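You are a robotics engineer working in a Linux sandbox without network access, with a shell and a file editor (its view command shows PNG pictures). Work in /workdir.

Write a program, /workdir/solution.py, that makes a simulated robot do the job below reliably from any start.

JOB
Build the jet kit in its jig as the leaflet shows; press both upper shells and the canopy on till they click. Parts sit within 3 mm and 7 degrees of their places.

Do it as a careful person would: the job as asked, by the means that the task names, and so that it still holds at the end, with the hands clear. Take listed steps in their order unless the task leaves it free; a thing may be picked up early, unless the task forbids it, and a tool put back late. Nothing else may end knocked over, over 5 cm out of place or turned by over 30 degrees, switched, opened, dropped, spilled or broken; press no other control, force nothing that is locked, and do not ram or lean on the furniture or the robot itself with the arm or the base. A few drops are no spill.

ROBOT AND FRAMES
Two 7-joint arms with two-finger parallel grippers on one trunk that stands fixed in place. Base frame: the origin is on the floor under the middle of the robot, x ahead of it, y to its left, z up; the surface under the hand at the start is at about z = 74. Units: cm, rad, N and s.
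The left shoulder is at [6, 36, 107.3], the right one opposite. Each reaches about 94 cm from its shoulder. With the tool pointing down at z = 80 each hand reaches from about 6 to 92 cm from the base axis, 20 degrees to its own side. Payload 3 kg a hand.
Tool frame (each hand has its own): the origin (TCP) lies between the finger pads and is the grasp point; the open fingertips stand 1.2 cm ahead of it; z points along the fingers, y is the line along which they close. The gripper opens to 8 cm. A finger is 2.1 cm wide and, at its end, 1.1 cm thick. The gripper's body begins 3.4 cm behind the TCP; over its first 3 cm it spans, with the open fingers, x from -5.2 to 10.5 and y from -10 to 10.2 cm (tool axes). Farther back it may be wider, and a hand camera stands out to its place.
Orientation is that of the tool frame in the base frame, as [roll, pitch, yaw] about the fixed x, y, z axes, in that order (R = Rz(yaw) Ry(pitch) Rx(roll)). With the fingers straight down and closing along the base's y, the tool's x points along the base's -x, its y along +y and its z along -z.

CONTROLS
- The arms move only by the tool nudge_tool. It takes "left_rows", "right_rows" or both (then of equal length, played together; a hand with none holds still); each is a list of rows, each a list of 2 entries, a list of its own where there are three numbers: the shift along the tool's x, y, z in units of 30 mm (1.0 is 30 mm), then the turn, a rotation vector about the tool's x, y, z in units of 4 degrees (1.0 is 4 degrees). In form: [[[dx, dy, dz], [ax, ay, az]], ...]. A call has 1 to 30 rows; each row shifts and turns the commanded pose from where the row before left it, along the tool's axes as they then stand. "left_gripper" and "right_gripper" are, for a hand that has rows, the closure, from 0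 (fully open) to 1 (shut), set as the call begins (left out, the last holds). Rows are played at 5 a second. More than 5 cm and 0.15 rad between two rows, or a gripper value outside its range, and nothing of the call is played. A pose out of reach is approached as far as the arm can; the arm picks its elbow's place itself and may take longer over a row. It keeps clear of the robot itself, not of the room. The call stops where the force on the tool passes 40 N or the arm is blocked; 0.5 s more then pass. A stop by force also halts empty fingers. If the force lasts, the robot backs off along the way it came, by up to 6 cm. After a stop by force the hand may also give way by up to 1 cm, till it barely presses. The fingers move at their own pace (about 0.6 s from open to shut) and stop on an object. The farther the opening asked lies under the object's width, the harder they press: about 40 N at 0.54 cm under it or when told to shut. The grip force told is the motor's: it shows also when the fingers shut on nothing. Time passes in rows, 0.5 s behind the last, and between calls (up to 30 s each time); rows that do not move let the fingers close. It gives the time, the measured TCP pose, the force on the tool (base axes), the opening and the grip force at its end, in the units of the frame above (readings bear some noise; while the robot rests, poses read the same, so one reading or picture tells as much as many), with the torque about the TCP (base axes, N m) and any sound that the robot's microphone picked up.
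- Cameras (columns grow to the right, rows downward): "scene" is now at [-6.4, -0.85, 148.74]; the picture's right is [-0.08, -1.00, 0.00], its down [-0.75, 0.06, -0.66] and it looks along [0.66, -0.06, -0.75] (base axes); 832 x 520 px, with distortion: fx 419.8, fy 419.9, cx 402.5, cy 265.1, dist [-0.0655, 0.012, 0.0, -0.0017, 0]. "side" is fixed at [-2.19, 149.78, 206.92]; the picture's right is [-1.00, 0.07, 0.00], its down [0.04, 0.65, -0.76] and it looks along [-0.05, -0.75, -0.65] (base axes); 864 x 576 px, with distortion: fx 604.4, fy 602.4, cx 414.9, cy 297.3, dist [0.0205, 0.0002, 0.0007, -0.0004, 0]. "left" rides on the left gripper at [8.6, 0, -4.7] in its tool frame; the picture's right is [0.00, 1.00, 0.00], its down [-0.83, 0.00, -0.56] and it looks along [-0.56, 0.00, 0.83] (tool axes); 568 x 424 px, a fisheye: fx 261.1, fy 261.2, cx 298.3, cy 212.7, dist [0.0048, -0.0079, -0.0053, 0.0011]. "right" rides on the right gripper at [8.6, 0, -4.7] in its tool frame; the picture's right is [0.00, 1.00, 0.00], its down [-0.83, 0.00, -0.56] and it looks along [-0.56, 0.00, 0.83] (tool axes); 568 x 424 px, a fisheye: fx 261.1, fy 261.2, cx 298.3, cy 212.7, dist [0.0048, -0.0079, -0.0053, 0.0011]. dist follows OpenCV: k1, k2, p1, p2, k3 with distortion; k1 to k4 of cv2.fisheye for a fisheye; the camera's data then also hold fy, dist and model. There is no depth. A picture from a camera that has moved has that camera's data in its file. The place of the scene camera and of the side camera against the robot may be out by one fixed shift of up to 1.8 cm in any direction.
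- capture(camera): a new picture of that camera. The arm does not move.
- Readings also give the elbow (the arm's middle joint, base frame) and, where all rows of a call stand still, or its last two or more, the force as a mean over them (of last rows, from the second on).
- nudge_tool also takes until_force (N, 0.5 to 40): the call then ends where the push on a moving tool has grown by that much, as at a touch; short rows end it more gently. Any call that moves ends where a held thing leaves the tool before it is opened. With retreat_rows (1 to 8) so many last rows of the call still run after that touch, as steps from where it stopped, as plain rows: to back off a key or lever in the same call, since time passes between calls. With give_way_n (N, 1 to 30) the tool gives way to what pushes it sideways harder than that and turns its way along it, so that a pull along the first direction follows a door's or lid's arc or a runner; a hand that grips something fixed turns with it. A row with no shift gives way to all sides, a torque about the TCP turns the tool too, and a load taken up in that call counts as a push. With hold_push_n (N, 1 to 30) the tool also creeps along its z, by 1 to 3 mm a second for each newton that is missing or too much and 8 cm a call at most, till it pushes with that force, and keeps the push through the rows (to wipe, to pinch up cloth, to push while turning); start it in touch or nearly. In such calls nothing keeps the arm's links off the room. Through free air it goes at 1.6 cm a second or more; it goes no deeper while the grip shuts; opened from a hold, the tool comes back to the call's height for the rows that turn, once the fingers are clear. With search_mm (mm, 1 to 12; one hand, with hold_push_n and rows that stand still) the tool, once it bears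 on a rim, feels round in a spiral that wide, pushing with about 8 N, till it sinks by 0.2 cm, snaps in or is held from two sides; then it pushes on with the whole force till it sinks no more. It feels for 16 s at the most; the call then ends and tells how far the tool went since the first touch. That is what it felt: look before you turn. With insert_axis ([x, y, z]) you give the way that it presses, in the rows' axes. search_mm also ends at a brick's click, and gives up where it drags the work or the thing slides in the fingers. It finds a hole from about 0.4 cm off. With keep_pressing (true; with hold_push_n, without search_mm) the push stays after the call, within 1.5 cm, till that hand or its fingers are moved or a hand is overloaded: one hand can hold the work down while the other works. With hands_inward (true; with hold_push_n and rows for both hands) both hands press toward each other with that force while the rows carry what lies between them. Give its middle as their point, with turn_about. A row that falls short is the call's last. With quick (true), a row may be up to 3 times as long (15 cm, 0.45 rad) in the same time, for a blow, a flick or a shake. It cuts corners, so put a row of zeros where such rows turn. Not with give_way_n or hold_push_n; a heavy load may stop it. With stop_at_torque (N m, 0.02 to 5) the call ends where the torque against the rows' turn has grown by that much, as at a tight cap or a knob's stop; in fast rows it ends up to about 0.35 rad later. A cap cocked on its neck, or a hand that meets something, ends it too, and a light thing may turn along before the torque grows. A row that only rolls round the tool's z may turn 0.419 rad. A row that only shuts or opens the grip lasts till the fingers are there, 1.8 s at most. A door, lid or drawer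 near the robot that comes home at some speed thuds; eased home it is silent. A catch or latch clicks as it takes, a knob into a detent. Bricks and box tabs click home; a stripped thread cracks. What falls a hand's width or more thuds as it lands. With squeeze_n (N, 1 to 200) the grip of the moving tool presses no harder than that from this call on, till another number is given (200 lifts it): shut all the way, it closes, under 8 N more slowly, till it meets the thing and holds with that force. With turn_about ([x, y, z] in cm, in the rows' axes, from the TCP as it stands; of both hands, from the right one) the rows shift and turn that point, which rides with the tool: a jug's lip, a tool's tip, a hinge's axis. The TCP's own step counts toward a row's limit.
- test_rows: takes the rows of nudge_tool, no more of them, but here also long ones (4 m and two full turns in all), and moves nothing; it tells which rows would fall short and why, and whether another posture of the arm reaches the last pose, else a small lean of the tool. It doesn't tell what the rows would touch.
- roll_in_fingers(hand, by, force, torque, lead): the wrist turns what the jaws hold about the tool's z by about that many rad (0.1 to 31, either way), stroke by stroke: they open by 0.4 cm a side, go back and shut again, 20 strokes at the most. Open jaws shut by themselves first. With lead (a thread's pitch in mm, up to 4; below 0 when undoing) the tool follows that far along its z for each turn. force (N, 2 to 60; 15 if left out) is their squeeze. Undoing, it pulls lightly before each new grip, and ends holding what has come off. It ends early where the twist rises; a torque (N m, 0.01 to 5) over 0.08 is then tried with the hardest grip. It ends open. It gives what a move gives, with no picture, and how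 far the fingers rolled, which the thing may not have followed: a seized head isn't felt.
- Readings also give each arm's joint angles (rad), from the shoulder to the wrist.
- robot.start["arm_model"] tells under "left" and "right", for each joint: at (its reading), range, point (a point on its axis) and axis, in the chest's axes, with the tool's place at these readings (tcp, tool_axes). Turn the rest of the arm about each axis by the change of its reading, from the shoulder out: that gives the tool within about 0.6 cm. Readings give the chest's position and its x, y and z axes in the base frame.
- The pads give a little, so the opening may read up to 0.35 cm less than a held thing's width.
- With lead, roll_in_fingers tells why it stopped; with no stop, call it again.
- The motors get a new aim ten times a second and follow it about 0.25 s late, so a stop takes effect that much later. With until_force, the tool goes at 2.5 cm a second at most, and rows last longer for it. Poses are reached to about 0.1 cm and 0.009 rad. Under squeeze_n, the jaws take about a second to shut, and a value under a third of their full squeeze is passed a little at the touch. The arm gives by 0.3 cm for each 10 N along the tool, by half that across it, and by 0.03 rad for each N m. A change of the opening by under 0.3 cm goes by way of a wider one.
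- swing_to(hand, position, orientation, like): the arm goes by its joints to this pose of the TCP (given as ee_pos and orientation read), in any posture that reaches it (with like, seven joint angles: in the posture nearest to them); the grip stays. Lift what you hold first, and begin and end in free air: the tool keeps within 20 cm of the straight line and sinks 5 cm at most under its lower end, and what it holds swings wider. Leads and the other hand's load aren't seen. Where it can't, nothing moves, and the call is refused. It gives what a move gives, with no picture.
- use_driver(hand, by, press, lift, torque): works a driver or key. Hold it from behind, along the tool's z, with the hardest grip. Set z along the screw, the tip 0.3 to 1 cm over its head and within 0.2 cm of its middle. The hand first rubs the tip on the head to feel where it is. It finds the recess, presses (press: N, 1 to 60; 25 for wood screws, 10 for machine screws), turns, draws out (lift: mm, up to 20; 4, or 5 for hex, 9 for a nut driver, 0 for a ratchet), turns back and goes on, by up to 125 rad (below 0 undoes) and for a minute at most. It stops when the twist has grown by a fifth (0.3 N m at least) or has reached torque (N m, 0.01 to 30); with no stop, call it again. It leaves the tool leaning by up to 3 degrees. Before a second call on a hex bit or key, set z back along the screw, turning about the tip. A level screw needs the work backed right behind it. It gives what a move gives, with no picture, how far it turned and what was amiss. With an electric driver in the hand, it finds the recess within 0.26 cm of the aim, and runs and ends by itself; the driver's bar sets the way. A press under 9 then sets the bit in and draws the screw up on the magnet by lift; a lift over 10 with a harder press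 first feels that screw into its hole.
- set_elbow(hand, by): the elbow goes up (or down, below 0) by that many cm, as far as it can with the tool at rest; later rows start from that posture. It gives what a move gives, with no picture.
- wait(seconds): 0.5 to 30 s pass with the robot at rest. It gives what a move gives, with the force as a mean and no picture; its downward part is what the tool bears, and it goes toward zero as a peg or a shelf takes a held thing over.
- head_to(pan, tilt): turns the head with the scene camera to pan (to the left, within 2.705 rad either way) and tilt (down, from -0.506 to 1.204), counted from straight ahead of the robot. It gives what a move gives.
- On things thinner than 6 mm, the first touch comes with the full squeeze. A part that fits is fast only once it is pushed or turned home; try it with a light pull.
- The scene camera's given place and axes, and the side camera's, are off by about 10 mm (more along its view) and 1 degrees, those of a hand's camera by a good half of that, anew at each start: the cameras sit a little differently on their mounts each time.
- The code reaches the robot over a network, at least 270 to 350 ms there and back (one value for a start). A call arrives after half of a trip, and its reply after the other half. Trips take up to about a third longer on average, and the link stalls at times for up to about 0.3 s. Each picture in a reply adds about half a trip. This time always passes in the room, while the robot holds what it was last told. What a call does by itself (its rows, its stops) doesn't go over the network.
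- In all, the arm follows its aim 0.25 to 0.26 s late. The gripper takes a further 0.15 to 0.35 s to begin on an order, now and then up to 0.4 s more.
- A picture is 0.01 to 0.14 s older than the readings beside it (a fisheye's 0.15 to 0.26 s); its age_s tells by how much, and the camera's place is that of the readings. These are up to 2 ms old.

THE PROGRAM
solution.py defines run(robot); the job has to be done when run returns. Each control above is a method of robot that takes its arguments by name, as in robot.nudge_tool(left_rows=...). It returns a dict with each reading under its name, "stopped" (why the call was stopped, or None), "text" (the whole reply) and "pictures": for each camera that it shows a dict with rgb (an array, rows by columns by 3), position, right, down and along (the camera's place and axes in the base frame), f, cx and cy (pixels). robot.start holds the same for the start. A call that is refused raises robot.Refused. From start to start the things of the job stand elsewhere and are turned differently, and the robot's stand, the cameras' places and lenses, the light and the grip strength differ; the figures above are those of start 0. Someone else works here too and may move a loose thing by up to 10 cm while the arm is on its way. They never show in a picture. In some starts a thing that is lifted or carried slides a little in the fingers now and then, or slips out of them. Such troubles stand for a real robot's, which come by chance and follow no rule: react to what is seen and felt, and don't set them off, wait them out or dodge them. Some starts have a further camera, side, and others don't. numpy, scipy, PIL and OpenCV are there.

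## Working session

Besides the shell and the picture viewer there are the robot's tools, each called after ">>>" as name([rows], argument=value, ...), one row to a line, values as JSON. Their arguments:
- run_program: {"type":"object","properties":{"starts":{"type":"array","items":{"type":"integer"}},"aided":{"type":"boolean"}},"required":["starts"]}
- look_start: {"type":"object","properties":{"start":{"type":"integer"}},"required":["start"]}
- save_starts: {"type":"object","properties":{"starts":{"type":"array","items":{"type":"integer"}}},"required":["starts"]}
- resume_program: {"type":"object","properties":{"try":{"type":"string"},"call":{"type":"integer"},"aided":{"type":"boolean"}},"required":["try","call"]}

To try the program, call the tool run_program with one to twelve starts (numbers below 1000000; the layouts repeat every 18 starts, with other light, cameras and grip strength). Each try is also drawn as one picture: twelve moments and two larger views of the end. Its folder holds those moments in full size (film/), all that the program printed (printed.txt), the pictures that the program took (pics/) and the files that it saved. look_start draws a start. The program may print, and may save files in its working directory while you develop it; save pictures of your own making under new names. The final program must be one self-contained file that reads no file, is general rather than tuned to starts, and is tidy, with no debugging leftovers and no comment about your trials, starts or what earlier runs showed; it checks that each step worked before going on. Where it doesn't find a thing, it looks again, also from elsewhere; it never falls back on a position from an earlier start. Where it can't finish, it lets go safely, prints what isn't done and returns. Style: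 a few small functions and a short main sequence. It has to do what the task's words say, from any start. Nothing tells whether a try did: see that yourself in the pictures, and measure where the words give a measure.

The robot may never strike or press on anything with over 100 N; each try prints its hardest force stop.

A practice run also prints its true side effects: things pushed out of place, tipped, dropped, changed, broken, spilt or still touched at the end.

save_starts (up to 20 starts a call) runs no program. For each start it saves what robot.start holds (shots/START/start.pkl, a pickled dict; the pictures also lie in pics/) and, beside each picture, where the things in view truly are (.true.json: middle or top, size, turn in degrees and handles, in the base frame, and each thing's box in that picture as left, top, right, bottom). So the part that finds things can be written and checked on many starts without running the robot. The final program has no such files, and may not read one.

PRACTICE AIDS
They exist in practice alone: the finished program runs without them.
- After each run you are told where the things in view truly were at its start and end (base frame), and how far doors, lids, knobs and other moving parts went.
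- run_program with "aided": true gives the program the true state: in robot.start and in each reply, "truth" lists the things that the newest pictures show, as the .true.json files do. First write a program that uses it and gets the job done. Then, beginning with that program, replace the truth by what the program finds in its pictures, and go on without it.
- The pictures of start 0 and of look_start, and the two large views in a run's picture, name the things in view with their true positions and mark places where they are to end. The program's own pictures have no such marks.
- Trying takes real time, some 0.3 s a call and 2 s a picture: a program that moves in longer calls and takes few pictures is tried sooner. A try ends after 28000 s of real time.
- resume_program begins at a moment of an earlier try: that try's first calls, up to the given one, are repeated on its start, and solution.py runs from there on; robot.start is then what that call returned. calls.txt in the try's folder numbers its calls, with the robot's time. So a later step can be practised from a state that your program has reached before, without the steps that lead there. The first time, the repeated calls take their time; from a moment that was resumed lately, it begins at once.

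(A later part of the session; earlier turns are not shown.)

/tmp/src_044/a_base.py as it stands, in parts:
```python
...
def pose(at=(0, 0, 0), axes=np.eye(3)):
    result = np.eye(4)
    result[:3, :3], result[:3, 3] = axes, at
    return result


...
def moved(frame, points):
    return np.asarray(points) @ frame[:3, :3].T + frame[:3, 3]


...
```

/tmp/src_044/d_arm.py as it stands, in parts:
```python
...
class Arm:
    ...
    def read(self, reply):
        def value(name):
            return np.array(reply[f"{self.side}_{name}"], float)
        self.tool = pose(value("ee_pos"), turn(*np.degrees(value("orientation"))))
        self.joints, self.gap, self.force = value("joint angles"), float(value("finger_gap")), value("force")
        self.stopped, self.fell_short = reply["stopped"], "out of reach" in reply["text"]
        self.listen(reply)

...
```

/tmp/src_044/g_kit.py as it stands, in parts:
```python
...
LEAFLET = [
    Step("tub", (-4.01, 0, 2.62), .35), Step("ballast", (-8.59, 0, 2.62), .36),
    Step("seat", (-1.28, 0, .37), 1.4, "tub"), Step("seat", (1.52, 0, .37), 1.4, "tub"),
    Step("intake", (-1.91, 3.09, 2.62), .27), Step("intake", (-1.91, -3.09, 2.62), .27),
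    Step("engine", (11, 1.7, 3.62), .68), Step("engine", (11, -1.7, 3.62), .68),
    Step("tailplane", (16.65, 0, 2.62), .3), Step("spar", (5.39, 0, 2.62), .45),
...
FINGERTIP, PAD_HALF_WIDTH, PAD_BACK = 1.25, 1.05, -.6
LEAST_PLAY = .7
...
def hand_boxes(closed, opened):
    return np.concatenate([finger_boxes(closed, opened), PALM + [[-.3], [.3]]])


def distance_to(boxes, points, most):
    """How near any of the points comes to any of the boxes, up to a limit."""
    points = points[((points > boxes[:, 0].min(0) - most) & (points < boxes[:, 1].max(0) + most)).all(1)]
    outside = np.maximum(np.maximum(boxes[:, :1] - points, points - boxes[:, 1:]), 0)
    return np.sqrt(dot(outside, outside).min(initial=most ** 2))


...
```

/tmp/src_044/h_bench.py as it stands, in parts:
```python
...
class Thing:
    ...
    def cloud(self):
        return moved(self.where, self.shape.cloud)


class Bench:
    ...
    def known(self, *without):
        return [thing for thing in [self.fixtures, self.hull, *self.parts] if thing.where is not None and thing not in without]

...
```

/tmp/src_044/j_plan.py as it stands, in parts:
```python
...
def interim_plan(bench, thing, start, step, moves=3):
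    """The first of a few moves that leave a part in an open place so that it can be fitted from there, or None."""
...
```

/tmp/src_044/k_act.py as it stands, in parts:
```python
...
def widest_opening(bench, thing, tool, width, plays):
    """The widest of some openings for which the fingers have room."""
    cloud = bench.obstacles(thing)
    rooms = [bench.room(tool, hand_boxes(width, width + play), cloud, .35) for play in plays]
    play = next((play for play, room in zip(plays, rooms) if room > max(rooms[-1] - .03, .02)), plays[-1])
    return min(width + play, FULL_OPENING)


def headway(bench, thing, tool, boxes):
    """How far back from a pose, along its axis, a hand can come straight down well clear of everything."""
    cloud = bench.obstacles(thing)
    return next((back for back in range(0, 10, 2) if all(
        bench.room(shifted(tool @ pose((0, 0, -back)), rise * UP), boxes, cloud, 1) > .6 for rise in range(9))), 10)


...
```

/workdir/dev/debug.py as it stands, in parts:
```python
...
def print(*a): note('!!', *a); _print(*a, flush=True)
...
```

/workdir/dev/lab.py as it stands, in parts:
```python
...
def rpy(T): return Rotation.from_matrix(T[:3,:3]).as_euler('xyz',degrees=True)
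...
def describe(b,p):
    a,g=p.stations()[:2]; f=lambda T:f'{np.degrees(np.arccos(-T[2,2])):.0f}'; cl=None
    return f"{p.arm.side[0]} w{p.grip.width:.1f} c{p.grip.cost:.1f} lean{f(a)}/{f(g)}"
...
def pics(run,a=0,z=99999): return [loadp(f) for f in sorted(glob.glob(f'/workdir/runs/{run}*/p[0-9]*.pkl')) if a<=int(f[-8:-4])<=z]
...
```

```bash
cd /workdir; for s in 178 179 183 186; do echo "=== $s"; ./lg 044_start$s | grep -B7 -A3 '!! [TL]' | grep -v -E ' (settle|rub) ' | cut -c1-200; done
```

```text
=== 178
67 track tub 188 q0.51 q0.52 [-0.03 -0.00 -0.02|-0.2 0.1 0.1]
73 touch tub [0.00 0.03 -0.09|-0.2 -0.1 -0.2] (0.1 0.5 0.0)
83 sits tub q0.52 q0.52 [0.00 0.02 -0.01|0.5 0.0 0.6]
83 => OK tub  cpu87 real394
83 --- 1 ballast
89 plan left w1.7 tcp[0.14 0.   2.12] lean6/6 c1.9 from[-7.2  8.5  0. ]
102 gap ballast -1.73 (0.1 -1.1 -0.1) [-0.00 0.04 -0.06|0.1 0.4 0.2]
103 !! Trying again, as the fingers did not close on the ballast.
117 review intake q0.57 0.06
117 review ballast q0.00 0.16
131 wide ballast 0 q0.34
--
667 sits canopy q0.71 q0.71 [-0.02 0.02 -0.03|0.8 -0.8 -0.2]
667 => OK canopy  cpu172 real1081
667 --- 15 nozzle
673 via nozzle right w2.6 tcp[1.29 0.09 0.85] lean6/6 c5.4 from[ 27.8 -12.5   1.1]
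685 gap nozzle -0.01 (-0.1 -0.1 0.2) [0.02 0.00 -0.03|-0.2 -0.3 -0.2]
686 held nozzle 1.00 0.41 0.60 [-0.01 0.01 0.01|0.0 -0.2 0.1]
688 STOP nudge_tool stopped in row 9 (right hand): the held thing left the tool; the commanded pose is now the measured one 
688 !! Trying again, as the right hand did not get through.
702 review port wing q0.87 0.05
702 review nozzle q0.00 0.29
716 wide nozzle 0 q0.41
--
1019 sits fin q0.41 q0.42 [-0.16 0.02 0.07|0.1 -0.3 1.1]
1019 sits fin q0.41 q0.42 [-0.01 0.11 0.05|0.6 -1.6 0.4]
1019 sits nozzle q0.46 q0.48 [-0.02 -0.01 0.03|0.0 2.5 -0.2]
1019 sits nozzle q0.50 q0.55 [-0.04 -0.03 0.06|13.9 3.1 0.2]
1019 sits nose cone q0.63 q0.63 [0.00 0.02 -0.15|-5.7 -1.3 0.3]
1019 sits starboard wing q0.80 q0.80 [0.18 0.07 0.05|-1.2 0.6 -1.0]
1019 sits port wing q0.87 q0.88 [-0.01 0.00 0.03|0.9 0.2 0.3]
1019 !! The jet is built.
1025 lean [-0.03 -0.06 0.06|0.1 -0.6 1.2]
1025 lean [-0.02 0.01 0.06|-1.1 -0.5 -1.6]
1027 end rss442 pics254 cpu287 real1704
=== 179
691 touch fin [-0.02 -0.03 1.16|-0.2 0.1 0.2] (0.8 -0.4 1.4)
693 touch fin [-0.01 -0.01 1.16|-0.2 0.0 0.2] (1.0 0.4 1.5)
695 touch fin [0.05 0.02 1.15|-0.2 0.1 0.2] (1.4 0.1 0.9)
697 touch fin [0.08 0.04 1.15|-0.2 0.0 0.2] (0.8 -0.1 1.3)
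698 !! Trying again, as the fin does not go in.
702 !! Letting go here: the right hand cannot get to its place.
715 review nozzle q0.39 0.16
735 wide fin 0 q0.29
741 relay fin right w3.1 tcp[-0.   -1.34 -0.4 ] lean1/45 c3.0 from[ 41.3 -12.9   1.2] left w0.4 tcp[0.95 0.   3.91] lean6/6 c
--
789 => OK fin  cpu196 real1311
789 --- 14 canopy
797 plan left w3.1 tcp[ 0.3 -0.   1.8] lean0/0 c1.7 from[-17.    9.8   0. ]
810 gap canopy -0.18 (-0.6 1.2 0.0) [0.10 0.06 0.05|0.2 -0.3 -0.0]
811 held canopy 1.00 0.69 0.93 [-0.03 0.00 0.02|0.1 -0.6 -0.3]
813 HEARD ['heard: thud']
813 STOP nudge_tool stopped in row 11 (left hand): the held thing left the tool; the commanded pose is now the measured one 
813 !! Trying again, as the left hand did not get through.
827 review canopy q0.01 0.64
839 plan left w3.1 tcp[-0.1  -0.    1.92] lean18/18 c2.2 from[-16.1   9.   -0. ]
849 gap canopy -0.16 (0.8 0.1 -0.1) [-0.01 0.01 0.02|0.0 -0.0 0.0]
--
1146 sits fin q0.29 q0.44 [-0.18 -0.06 0.04|4.8 -0.8 0.3]
1146 sits fin q0.46 q0.45 [-0.14 -0.04 0.06|-4.1 -0.8 0.3]
1146 sits nozzle q0.56 q0.56 [0.02 0.03 -0.07|-0.4 -0.6 -0.9]
1146 sits nozzle q0.54 q0.56 [-0.04 0.02 0.15|1.1 4.4 -1.0]
1146 sits nose cone q0.58 q0.58 [0.05 0.01 -0.13|3.8 -0.6 -0.0]
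1146 sits starboard wing q0.79 q0.80 [0.18 0.03 0.09|-1.5 0.1 -0.7]
1146 sits port wing q0.86 q0.87 [0.05 -0.07 0.06|1.1 0.2 -1.0]
1146 !! The jet is built.
1150 dragged [8.81 -0.06 0.72|-0.1 -0.3 0.2] (-5.9 0.5 -0.4)
1164 lean [-0.09 -0.01 0.03|5.3 -0.6 0.5]
1164 lean [-0.06 0.00 0.05|-3.3 -0.2 1.5]
=== 183
220 => OK intake  cpu103 real560
220 --- 5 intake
236 wide intake 0 q0.42
242 wide intake 0 q0.12
242 wide intake 6 q0.42
248 wide intake 6 q0.24
254 via intake right w4.5 tcp[-0.44 -0.92  2.  ] lean1/1 c11.7 from[ -9.4 -18.1  -0.3]
261 !! Trying again, as the fingers met something on their way round the intake.
275 review nose cone q0.07 0.37
289 wide nose cone 0 q0.32
295 wide nose cone 0 q0.14
--
466 touch engine [0.08 0.02 -0.02|-0.1 0.2 0.0] (-1.0 -0.4 1.0)
474 sits engine q0.43 q0.44 [-0.03 -0.01 0.02|2.0 0.1 -0.1]
474 => OK engine  cpu198 real945
474 --- 8 tailplane
490 gap rear shell -0.17 (-0.3 0.4 0.4) [0.03 -0.01 0.04|0.0 0.2 0.1]
491 held rear shell 1.00 0.50 0.87 [-0.02 -0.04 0.07|-0.1 0.2 0.0]
493 STOP nudge_tool stopped in row 9 (left hand): the held thing left the tool; the commanded pose is now the measured one 
493 !! Trying again, as the left hand did not get through.
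505 review rear shell q0.00 0.40
519 wide rear shell 0 q0.14
519 wide rear shell 6 q0.17
--
726 sits engine q0.40 q0.40 [-0.02 -0.00 0.02|-5.1 -0.6 -0.1]
726 sits tailplane q0.60 q0.60 [-0.01 -0.02 -0.03|-0.2 -0.2 0.3]
726 sits spar q0.63 q0.63 [-0.00 -0.01 -0.07|-0.0 0.0 0.4]
726 --- 10 front shell
732 plan right w3.9 tcp[-1.43  0.    1.98] lean6/6 c0.9 from[-30.3 -13.    0. ]
747 gap front shell -0.11 (-0.2 0.3 0.0) [0.08 0.08 0.00|0.0 -0.0 0.2]
748 held front shell 1.00 0.50 0.36 [-0.04 -0.05 0.04|0.4 0.1 0.4]
749 !! Trying again, as the front shell did not come up.
764 review front shell q0.44 0.12
770 plan left w3.9 tcp[-1.82  0.    2.14] lean18/18 c2.3 from[-30.3 -12.9   0. ]
782 gap front shell -0.11 (-0.3 -0.8 1.0) [-0.03 0.02 0.02|-0.2 0.2 0.1]
--
841 sits rear shell q0.52 q0.52 [-0.06 0.02 0.05|0.1 0.1 -0.2]
841 => OK rear shell  cpu428 real1647
841 --- 12 fin
847 plan left w0.4 tcp[0.87 0.   3.99] lean12/12 c1.0 from[41.3 -8.2  0. ]
859 gap fin -0.17 (-1.1 0.1 0.6) [0.02 -0.03 -0.01|-0.1 -0.2 0.0]
860 held fin 1.00 0.40 0.64 [0.05 0.03 0.02|0.9 -0.1 -0.3]
862 STOP nudge_tool stopped in row 8 (left hand): the held thing left the tool; the commanded pose is now the measured one 
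862 !! Trying again, as the left hand did not get through.
874 review starboard wing q0.81 0.05
874 review port wing q0.84 0.15
874 review fin q0.00 0.46
--
1295 sits fin q0.51 q0.50 [-0.22 0.05 0.10|0.1 -0.2 0.2]
1295 sits fin q0.44 q0.44 [-0.22 0.15 0.07|4.3 -0.0 -0.1]
1295 sits nozzle q0.50 q0.55 [-0.05 0.04 0.08|1.1 4.0 -0.1]
1295 sits nozzle q0.46 q0.46 [0.02 0.02 -0.11|1.0 -0.7 0.4]
1295 sits nose cone q0.63 q0.63 [0.04 -0.03 -0.10|-13.7 -1.2 -0.0]
1295 sits starboard wing q0.75 q0.76 [0.24 0.03 0.11|-1.5 0.5 -0.7]
1295 sits port wing q0.79 q0.79 [0.09 0.04 0.07|1.2 0.3 -0.2]
1295 !! The jet is built.
1301 lean [-0.11 -0.08 0.04|-0.8 -0.7 -1.1]
1301 lean [-0.11 0.07 0.05|5.4 -0.5 0.8]
1307 gap fin -0.13 (-0.5 -0.1 0.4) [0.01 0.03 -0.02|0.3 0.1 0.0]
=== 186
252 => OK intake  cpu115 real588
252 --- 5 intake
267 wide intake 0 q0.41
273 via intake left w2.3 tcp[-1.   -0.98  1.13] lean1/1 c12.2 from[-38.7  16.   -0.3]
283 gap intake -0.17 (-0.1 1.0 -0.1) [-0.05 -0.05 0.04|-0.0 -0.1 -0.1]
284 held intake 1.00 0.62 0.52 [0.10 -0.05 0.02|-0.2 0.2 0.1]
297 via intake left w4.5 tcp[-0.44 -1.11  2.06] lean29/60 c8.0 from[  0.1 -12.3   0.7]
300 !! Trying again, as the left hand cannot get to its place.
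314 review nose cone q0.59 0.12
314 review engine q0.48 0.05
314 review intake q0.42 0.10
--
438 track engine 85 q0.64 q0.65 [0.00 -0.03 -0.01|-0.1 0.0 0.3]
444 touch engine [0.01 -0.03 0.49|0.3 -0.1 0.1] (-1.2 1.3 -0.2)
446 touch engine [-0.03 0.01 -0.02|0.1 -0.1 0.1] (0.8 -0.3 0.4)
454 sits engine q0.43 q0.44 [0.03 0.02 0.02|-6.2 0.0 0.3]
454 => OK engine  cpu161 real850
454 --- 8 tailplane
469 !! Trying again, as the fingers met something on their way round the rear shell.
484 review rear shell q0.06 1.26
498 wide rear shell 0 q0.59
510 plan left w2.4 tcp[-0.    0.    2.38] lean5/0 c1.3 from[-41.2   5.3  -0.9]
--
1083 sits fin q0.38 q0.40 [-0.18 0.10 0.07|-0.0 -0.5 0.2]
1083 sits fin q0.15 q0.35 [-0.04 0.04 0.19|-7.0 -0.4 0.2]
1083 sits nozzle q0.49 q0.53 [0.01 -0.02 0.05|-0.5 2.7 0.8]
1083 sits nozzle q0.55 q0.55 [-0.02 -0.02 0.02|0.4 1.7 0.2]
1083 sits nose cone q0.70 q0.71 [0.06 -0.00 -0.09|-0.0 -1.3 0.2]
1083 sits starboard wing q0.75 q0.75 [0.20 0.06 0.09|-1.4 0.4 -0.7]
1083 sits port wing q0.91 q0.91 [0.11 0.11 0.10|1.1 0.3 0.2]
1083 !! The jet is built.
1089 lean [-0.07 0.06 0.10|1.3 -0.8 1.3]
1089 lean [-0.02 0.05 0.08|-4.1 -1.1 0.6]
1100 gap fin -0.12 (0.5 -0.1 0.8) [-0.01 -0.04 -0.02|-0.1 -0.1 0.0]
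```

```bash
cd /workdir && ./lg 044_start177 | sed -n '/--- 4 /,/--- 6 /p' | grep -v -E ' (settle|rub) ' | cut -c1-170 | head -90; grep -h -E "pop|riding|stuck" runs/04[34]*/notes.txt
```

```text
237 --- 4 intake
243 plan left w4.5 tcp[-0.44  0.    2.78] lean0/0 c2.1 from[-15.9  13.    0. ]
255 gap intake -0.10 (-0.5 0.1 2.2) [-0.01 -0.01 -0.09|-0.1 -0.2 -0.1]
256 held intake 1.00 0.50 0.57 [-0.01 -0.01 0.03|0.4 0.0 0.8]
260 track intake 124 q0.49 q0.56 [0.00 0.02 0.05|1.1 -0.6 -1.1]
265 touch intake [-0.02 0.04 0.20|-0.0 -0.0 0.0] (-1.1 0.7 -0.7)
267 touch intake [0.03 0.05 -0.02|-0.0 -0.2 -0.1] (-0.9 -0.2 1.1)
275 sits intake q0.51 q0.52 [-0.01 -0.02 -0.05|-0.9 0.8 0.3]
275 => OK intake  cpu143 real666
275 --- 5 intake
289 wide intake 0 q0.38
295 wide intake 0 q0.11
295 wide intake 6 q0.28
301 wide intake 6 q0.25
307 plan left w4.5 tcp[-0.44 -1.07  2.62] lean29/60 c5.9 from[-38.2   9.1  -0.3]
317 gap intake -0.08 (0.9 0.2 -0.1) [-0.05 0.03 -0.06|-0.1 0.1 0.3]
318 held intake 1.00 0.65 0.27 [-0.02 -0.10 -0.08|-0.9 0.1 -0.3]
321 track intake 99 q0.37 q0.63 [-0.01 0.24 0.37|6.2 0.5 -0.1]
324 touch intake [0.05 -0.03 0.52|-0.2 0.2 0.2] (-0.2 0.0 1.3)
326 touch intake [0.02 0.08 0.42|0.2 -0.1 0.2] (2.7 1.2 2.4)
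328 touch intake [0.02 -0.09 0.28|-0.3 0.1 0.2] (0.5 -0.7 0.0)
330 touch intake [-0.07 -0.11 0.26|-0.2 0.0 0.2] (0.4 0.5 1.1)
332 touch intake [0.06 -0.03 0.26|-0.3 0.1 0.2] (-0.7 -0.6 2.0)
334 touch intake [0.04 -0.02 0.26|-0.2 -0.2 0.1] (0.1 -0.1 0.7)
336 touch intake [0.12 -0.00 0.26|-0.2 -0.1 0.1] (0.1 0.6 2.2)
338 touch intake [0.14 -0.06 0.26|0.1 -0.5 0.1] (0.0 0.4 1.7)
340 touch intake [-0.11 0.05 0.26|-0.2 -0.1 0.1] (-0.9 0.1 1.6)
342 touch intake [-0.09 0.02 0.27|-0.2 -0.1 0.2] (-0.3 -0.1 1.1)
344 track intake 99 q0.63 q0.63 [-0.01 -0.01 0.02|0.1 0.4 -0.1]
350 touch intake [-0.03 -0.10 0.27|0.2 -0.1 -0.2] (0.1 0.4 1.8)
352 touch intake [0.01 -0.12 0.26|0.2 -0.1 -0.2] (-0.4 -0.3 1.7)
354 touch intake [0.01 -0.03 0.26|0.2 -0.1 -0.2] (0.1 -1.1 0.2)
356 touch intake [0.03 -0.05 0.26|0.2 -0.1 -0.2] (-0.1 0.3 0.6)
358 touch intake [-0.07 0.03 0.26|0.2 -0.1 -0.2] (-0.2 0.5 1.9)
360 touch intake [-0.05 0.01 0.26|0.2 -0.1 -0.2] (0.0 0.4 2.0)
362 touch intake [0.15 -0.06 0.24|0.2 -0.4 0.1] (-0.4 0.5 1.5)
364 touch intake [0.06 -0.03 0.26|0.3 0.0 -0.0] (-0.6 0.5 1.6)
366 touch intake [-0.05 0.04 0.23|0.2 0.1 0.0] (-1.3 0.3 2.1)
368 touch intake [0.02 0.02 0.26|0.2 -0.0 0.0] (0.2 -0.4 1.4)
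369 !! Trying again, as the intake does not go in.
393 review canopy q0.49 0.26
393 review engine q0.34 0.14
413 wide intake 0 q0.36
419 wide intake 0 q0.10
419 wide intake 6 q0.28
425 wide intake 6 q0.26
431 via intake left w4.5 tcp[-0.44 -1.16  2.54] lean47/26 c7.9 from[-38.4   8.9  -0.3]
439 gap intake -0.12 (0.0 0.0 -0.4) [0.02 -0.03 0.00|-0.1 -0.1 -0.2]
440 held intake 1.00 0.45 0.88 [-0.03 0.05 0.05|-0.3 0.2 -0.3]
456 plan left w4.5 tcp[-0.44  0.    2.78] lean0/0 c2.1 from[-28.7  10.    0. ]
467 gap intake -0.09 (0.0 0.3 0.7) [0.02 -0.02 0.04|-0.1 -0.4 0.1]
468 held intake 1.00 0.55 0.59 [-0.04 -0.12 0.00|-0.1 -0.3 -0.0]
471 track intake 129 q0.11 q0.24 [-0.05 0.22 0.54|1.5 0.6 4.4]
471 !! Trying again, as the intake has shifted in the fingers.
494 review canopy q0.52 0.32
494 review engine q0.36 0.07
506 plan left w4.5 tcp[-0.44  0.    2.78] lean0/0 c2.1 from[-28.9   9.5   0. ]
518 gap intake -0.08 (0.2 -0.1 0.2) [0.07 0.03 0.02|0.1 -0.3 0.1]
519 held intake 1.00 0.47 0.43 [-0.03 0.04 0.04|-0.5 0.0 -0.7]
522 track intake 119 q0.54 q0.56 [-0.00 0.00 -0.06|-1.2 0.1 -0.5]
525 touch intake [-0.11 -0.11 -0.05|0.1 -0.0 -0.1] (-0.2 -0.8 0.9)
533 sits intake q0.53 q0.53 [-0.05 -0.13 0.01|-2.3 -0.2 -0.3]
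533 => OK intake  cpu208 real1030
533 --- 6 engine
914 HEARD ['heard: pop']
931 pressed front shell [0.04 0.00 0.96|-0.2 0.0 -0.2] ['snap', 'snap', 'snap', 'pop']
936 pressed rear shell [0.07 -0.13 1.00|0.5 -0.1 -0.1] ['snap', 'snap', 'snap', 'pop', 'snap']
1017 HEARD ['heard: pop']
1031 pressed front shell [-0.01 -0.01 0.97|0.2 0.2 0.1] ['snap', 'snap', 'snap', 'pop', 'snap']
```

```bash
cd /workdir && for r in $(grep -l pop runs/04[34]*/notes.txt); do echo "== $r"; grep -B9 -A3 -m1 "pop" $r | cut -c1-170; done; grep -E "^(29[7-9]|300) " runs/044_start186/replies.txt | cut -c1-250; for s in 179 183 186; do ./lg 044_start$s | tail -7 | cut -c1-150; done
```

```text
== runs/044_start176/notes.txt
889 close starboard wing q0.84
889   located 
889 misfit starboard wing [34.41 -3.46 -1.49|-0.4 -0.5 1.2]
889 plan right w5.8 tcp[2.04 5.37 1.13] lean18/18 c4.0 from[39.7  0.6  1.7]
900 gap starboard wing -0.27 (0.8 -0.7 0.6) [-0.01 0.02 -0.05|0.1 0.2 0.0]
901 held starboard wing 1.00 0.90 0.91 [0.07 -0.16 -0.00|-0.3 -0.1 1.0]
904 track starboard wing 115 q0.79 q0.00 
912 touch starboard wing [-0.13 0.15 0.06|-0.1 0.3 0.1] (-0.4 -1.4 -0.8)
913 settle [-0.14 0.14 -0.01|0.3 0.2 -0.4] (4.4 -1.6 -0.1)
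914 HEARD ['heard: pop']
914 touch starboard wing [-0.18 0.04 -0.02|0.2 0.2 -0.3] (0.3 -0.4 -0.3)
922 sits starboard wing q0.80 q0.80 [-0.01 -0.07 0.02|-1.9 -0.1 1.0]
922 misfit starboard wing [-0.10 -0.04 -0.14|-1.9 -0.1 1.0]
== runs/044_start177/notes.txt
996 close canopy q0.56
996   located 
996 misfit canopy [0.31 -17.23 -4.99|11.5 13.5 -97.8]
996 plan right w3.1 tcp[0.17 0.   1.95] lean10/6 c1.4 from[ -3.6 -17.1   0. ]
1009 gap canopy -0.18 (0.3 -0.3 -0.4) [0.01 -0.01 0.02|-0.1 0.0 -0.3]
1010 held canopy 1.00 0.45 0.90 [0.03 -0.04 -0.04|-0.0 -0.8 -0.7]
1013 track canopy 149 q0.69 q0.00 
1016 HEARD ['heard: snap']
1016 touch canopy [-0.02 -0.01 -0.06|-0.1 -0.3 0.1] (0.9 -0.2 0.6)
1017 HEARD ['heard: pop']
1024 sits canopy q0.53 q0.53 [-0.02 -0.01 -0.07|-1.7 0.1 -0.2]
1024 misfit canopy [-0.01 0.01 -0.07|-0.9 0.2 -0.2]
1024 => OK canopy  cpu315 real1712
298 611.4 nudge l 30 {'left_gripper': 0.19} [54.93, 14.3, 82.55] [-1.2, 0.0, 1.3] [0.02, -0.02, 0.02] 6.46 | 
299 614.2 nudge l 10 {'left_gripper': 0.19} [54.65, 13.2, 79.56] [-0.17, 0.11, -0.37] [0.0, 0.0, -0.02] 6.46 | 
300 615.5 nudge l 3 {} [54.53, 12.61, 78.87] [0.8, 1.9, 13.4] [-0.15, -1.33, 0.24] 6.46 | 
1187 gap fin -0.14 (-0.1 0.4 1.1) [-0.08 -0.05 0.03|-0.0 0.1 -0.0]
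1196 lean [-0.03 0.08 0.06|2.3 -0.7 2.2]
1196 lean [-0.04 0.05 0.05|1.2 -0.3 1.1]
1205 gap fin -0.12 (0.0 -0.2 -0.4) [0.01 0.01 -0.01|-0.0 0.1 -0.1]
1214 lean [-0.06 -0.00 0.03|0.3 -0.6 -0.1]
1214 lean [-0.04 0.05 0.06|1.2 -0.3 1.2]
1216 end rss441 pics269 cpu275 real1898
1295 !! The jet is built.
1301 lean [-0.11 -0.08 0.04|-0.8 -0.7 -1.1]
1301 lean [-0.11 0.07 0.05|5.4 -0.5 0.8]
1307 gap fin -0.13 (-0.5 -0.1 0.4) [0.01 0.03 -0.02|0.3 0.1 0.0]
1316 lean [-0.09 -0.11 0.07|-0.6 -0.6 -1.2]
1316 lean [-0.08 0.03 0.07|0.1 -0.6 0.1]
1318 end rss461 pics360 cpu599 real2382
1083 !! The jet is built.
1089 lean [-0.07 0.06 0.10|1.3 -0.8 1.3]
1089 lean [-0.02 0.05 0.08|-4.1 -1.1 0.6]
1100 gap fin -0.12 (0.5 -0.1 0.8) [-0.01 -0.04 -0.02|-0.1 -0.1 0.0]
1109 lean [-0.09 -0.06 0.07|-0.6 -0.5 -1.3]
1109 lean [-0.07 0.05 0.07|1.8 -0.5 1.8]
1111 end rss441 pics261 cpu293 real1756
```

View /workdir/runs/044_start183/film.png

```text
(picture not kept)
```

```bash
cd /workdir && cat > /tmp/t8.py <<'E'
exec(open('/workdir/dev/lab.py').read())
P=pics('044_start186',290,306)
b=[p for p in P if p.n>300][0].bench
for a in b.arms: a.mishaps=[]
t=next(t for t in b.parts if t.kind=='intake' and not t.step)
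w=inv(b.mat)@t.where
print(w[:3,3],rpy(w))
step=LEAFLET[5]
plan=interim_plan(b,t,t.where,step); print(describe(b,plan),plan.cost,plan.grip.tool[:3,3])
arm=plan.arm; tool=plan.start@plan.grip.tool; width=plan.grip.width
opening = widest_opening(b, t, tool, width, (2, 1.5, 1.1, LEAST_PLAY))
depth = FINGERTIP - moved(inv(tool), t.cloud[norm(t.cloud - tool[:3, 3], axis=1) < 4])[:, 2].min() + .5
further = headway(b, t, tool @ pose((0, 0, -depth - 1.5)), hand_boxes(opening, opening))
print(depth,further,tool)
for back in np.arange(0,8,.7):
    T=tool@pose((0,0,-back)); B=hand_boxes(opening,opening)
    d=sorted((round(distance_to(B,moved(inv(T),o.cloud),3),2),o.kind) for o in b.known(t))[:2]
    o=min(b.known(t),key=lambda o:distance_to(B,moved(inv(T),o.cloud),3))
    L=moved(inv(T),o.cloud); out=np.maximum(np.maximum(B[:,:1]-L,L-B[:,1:]),0); D=norm(out,axis=2); i,j=np.unravel_index(D.argmin(),D.shape)
    print(round(back,1),T[:3,3],d,i,L[j])
E
OMP_NUM_THREADS=1 python3 /tmp/t8.py; grep -E "^29[0-9] .*right|^(29[89]|30[01])" runs/044_start186/calls.txt | cut -c1-200; ./lg 044_start186 300 360 | cut -c1-150
```

```text
298 611.4 s nudge_tool
299 614.2 s nudge_tool
300 615.5 s nudge_tool
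301 616.7 s nudge_tool
300 !! Trying again, as the left hand cannot get to its place.
314 review nose cone q0.59 0.12
314 review engine q0.48 0.05
314 review intake q0.42 0.10
326 via intake left w4.5 tcp[-0.44 -1.11  2.06] lean29/60 c9.2 from[  0.1 -12.3   0.7]
337 gap intake -0.08 (0.0 0.8 0.4) [0.02 -0.02 -0.00|0.3 -0.0 0.0]
338 held intake 1.00 0.65 0.79 [-0.00 0.03 -0.02|1.5 -0.1 1.0]
354 plan left w4.5 tcp[-0.44  0.    2.78] lean0/0 c2.1 from[  1.3 -12.8  -0. ]Traceback (most recent call last):
  File "/tmp/t8.py", line 3, in <module>
    b=[p for p in P if p.n>300][0].bench
      ~~~~~~~~~~~~~~~~~~~~~~~~~^^^
IndexError: list index out of range
```

```bash
cd /workdir && sed -i 's/290,306/290,316/' /tmp/t8.py && OMP_NUM_THREADS=1 python3 /tmp/t8.py; grep -E "^(32[7-9]|33[0-7]) " runs/044_start186/replies.txt | cut -c1-200
```

```text
[  0.07 -12.31   0.74] [-88.84   0.    58.5 ]
l w4.5 c2.5 lean29/60 7.968250719408241 [-0.44 -1.11  2.06]
1.5598269207045092 0 [[ 0.46  0.85 -0.25 53.86]
 [ 0.75 -0.52 -0.41 11.91]
 [-0.48 -0.   -0.88 76.89]
 [ 0.    0.    0.    1.  ]]
0.0 [53.86 11.91 76.89] [(np.float64(0.56), 'hull'), (np.float64(0.64), 'seat')] 8 [ 2.67  6.79 -2.61]
0.7 [54.04 12.2  77.5 ] [(np.float64(0.64), 'seat'), (np.float64(0.75), 'tub')] 8 [ 3.04  9.6  -5.58]
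1.4 [54.22 12.48 78.11] [(np.float64(0.64), 'seat'), (np.float64(0.76), 'tub')] 8 [ 3.04  9.6  -4.88]
2.1 [54.39 12.77 78.73] [(np.float64(0.64), 'seat'), (np.float64(1.14), 'tub')] 8 [ 3.04  9.6  -4.18]
2.8 [54.57 13.06 79.34] [(np.float64(0.64), 'seat'), (np.float64(1.73), 'tub')] 8 [ 3.04  9.6  -3.48]
3.5 [54.75 13.35 79.95] [(np.float64(0.71), 'seat'), (np.float64(2.13), 'fixtures')] 8 [ 3.04  9.6  -2.78]
4.2 [54.92 13.63 80.57] [(np.float64(1.15), 'seat'), (np.float64(2.37), 'hull')] 8 [ 3.09  9.76 -2.18]
4.9 [55.1  13.92 81.18] [(np.float64(1.75), 'seat'), (np.float64(2.57), 'hull')] 8 [ 3.23  9.92 -1.56]
5.6 [55.28 14.21 81.79] [(np.float64(2.37), 'seat'), (np.float64(2.89), 'hull')] 8 [ 3.56 10.25 -1.04]
6.3 [55.45 14.5  82.41] [(np.float64(2.98), 'seat'), (np.float64(3.0), 'ballast')] 8 [ 3.83  9.82 -0.49]
7.0 [55.63 14.79 83.02] [(np.float64(3.0), 'ballast'), (np.float64(3.0), 'canopy')] 0 [2.22 6.08 5.2 ]
7.7 [55.81 15.07 83.63] [(np.float64(3.0), 'ballast'), (np.float64(3.0), 'canopy')] 0 [2.63 6.31 5.67]
327 679.4 nudge l 30 {'left_gripper': 0.19} [54.95, 13.75, 82.47] [-0.4, -0.7, -0.1] [0.01, 0.0, 0.0] 6.46 | 
328 682.0 nudge l 9 {'left_gripper': 0.19} [54.61, 13.13, 79.51] [-0.24, -0.4, 0.03] [0.0, -0.02, -0.02] 6.46 | 
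329 683.1 nudge l 2 {} [54.26, 12.54, 78.13] [0.4, 1.0, 0.2] [0.0, -0.02, -0.02] 6.46 | 
330 684.4 nudge l 2 {} [54.24, 12.53, 78.27] [-1.1, -0.9, -0.3] [-0.02, 0.01, 0.04] 6.46 | 
331 686.4 nudge l 6 {'until_force': 5} [53.81, 11.83, 76.97] [0.5, 0.8, 0.3] [-0.02, 0.01, -0.01] 6.46 | 
332 687.6 nudge l 2 {} [53.81, 11.85, 76.86] [-0.8, -0.4, 0.3] [-0.03, 0.01, 0.02] 6.46 | 
333 688.8 nudge l 2 {} [53.91, 11.93, 76.88] [0.0, 0.2, -0.4] [0.04, -0.05, -0.02] 6.46 | 
334 690.0 nudge l 2 {} [53.8, 11.95, 76.88] [-0.2, -0.6, -0.1] [0.0, -0.06, -0.01] 6.46 | 
335 691.2 nudge l 2 {} [53.9, 11.95, 76.9] [0.7, 0.5, -1.1] [-0.01, 0.03, 0.0] 6.46 | 
336 692.4 nudge l 2 {} [53.9, 11.95, 76.91] [-0.2, 0.7, -0.2] [-0.02, 0.0, 0.0] 6.46 | 
337 694.7 nudge l 3 {'squeeze_n': 35, 'left_gripper': 1.0} [53.85, 11.94, 76.88] [-0.22, -0.06, 0.1] [0.02, 0.01, 0.01] 4.38 | 
```

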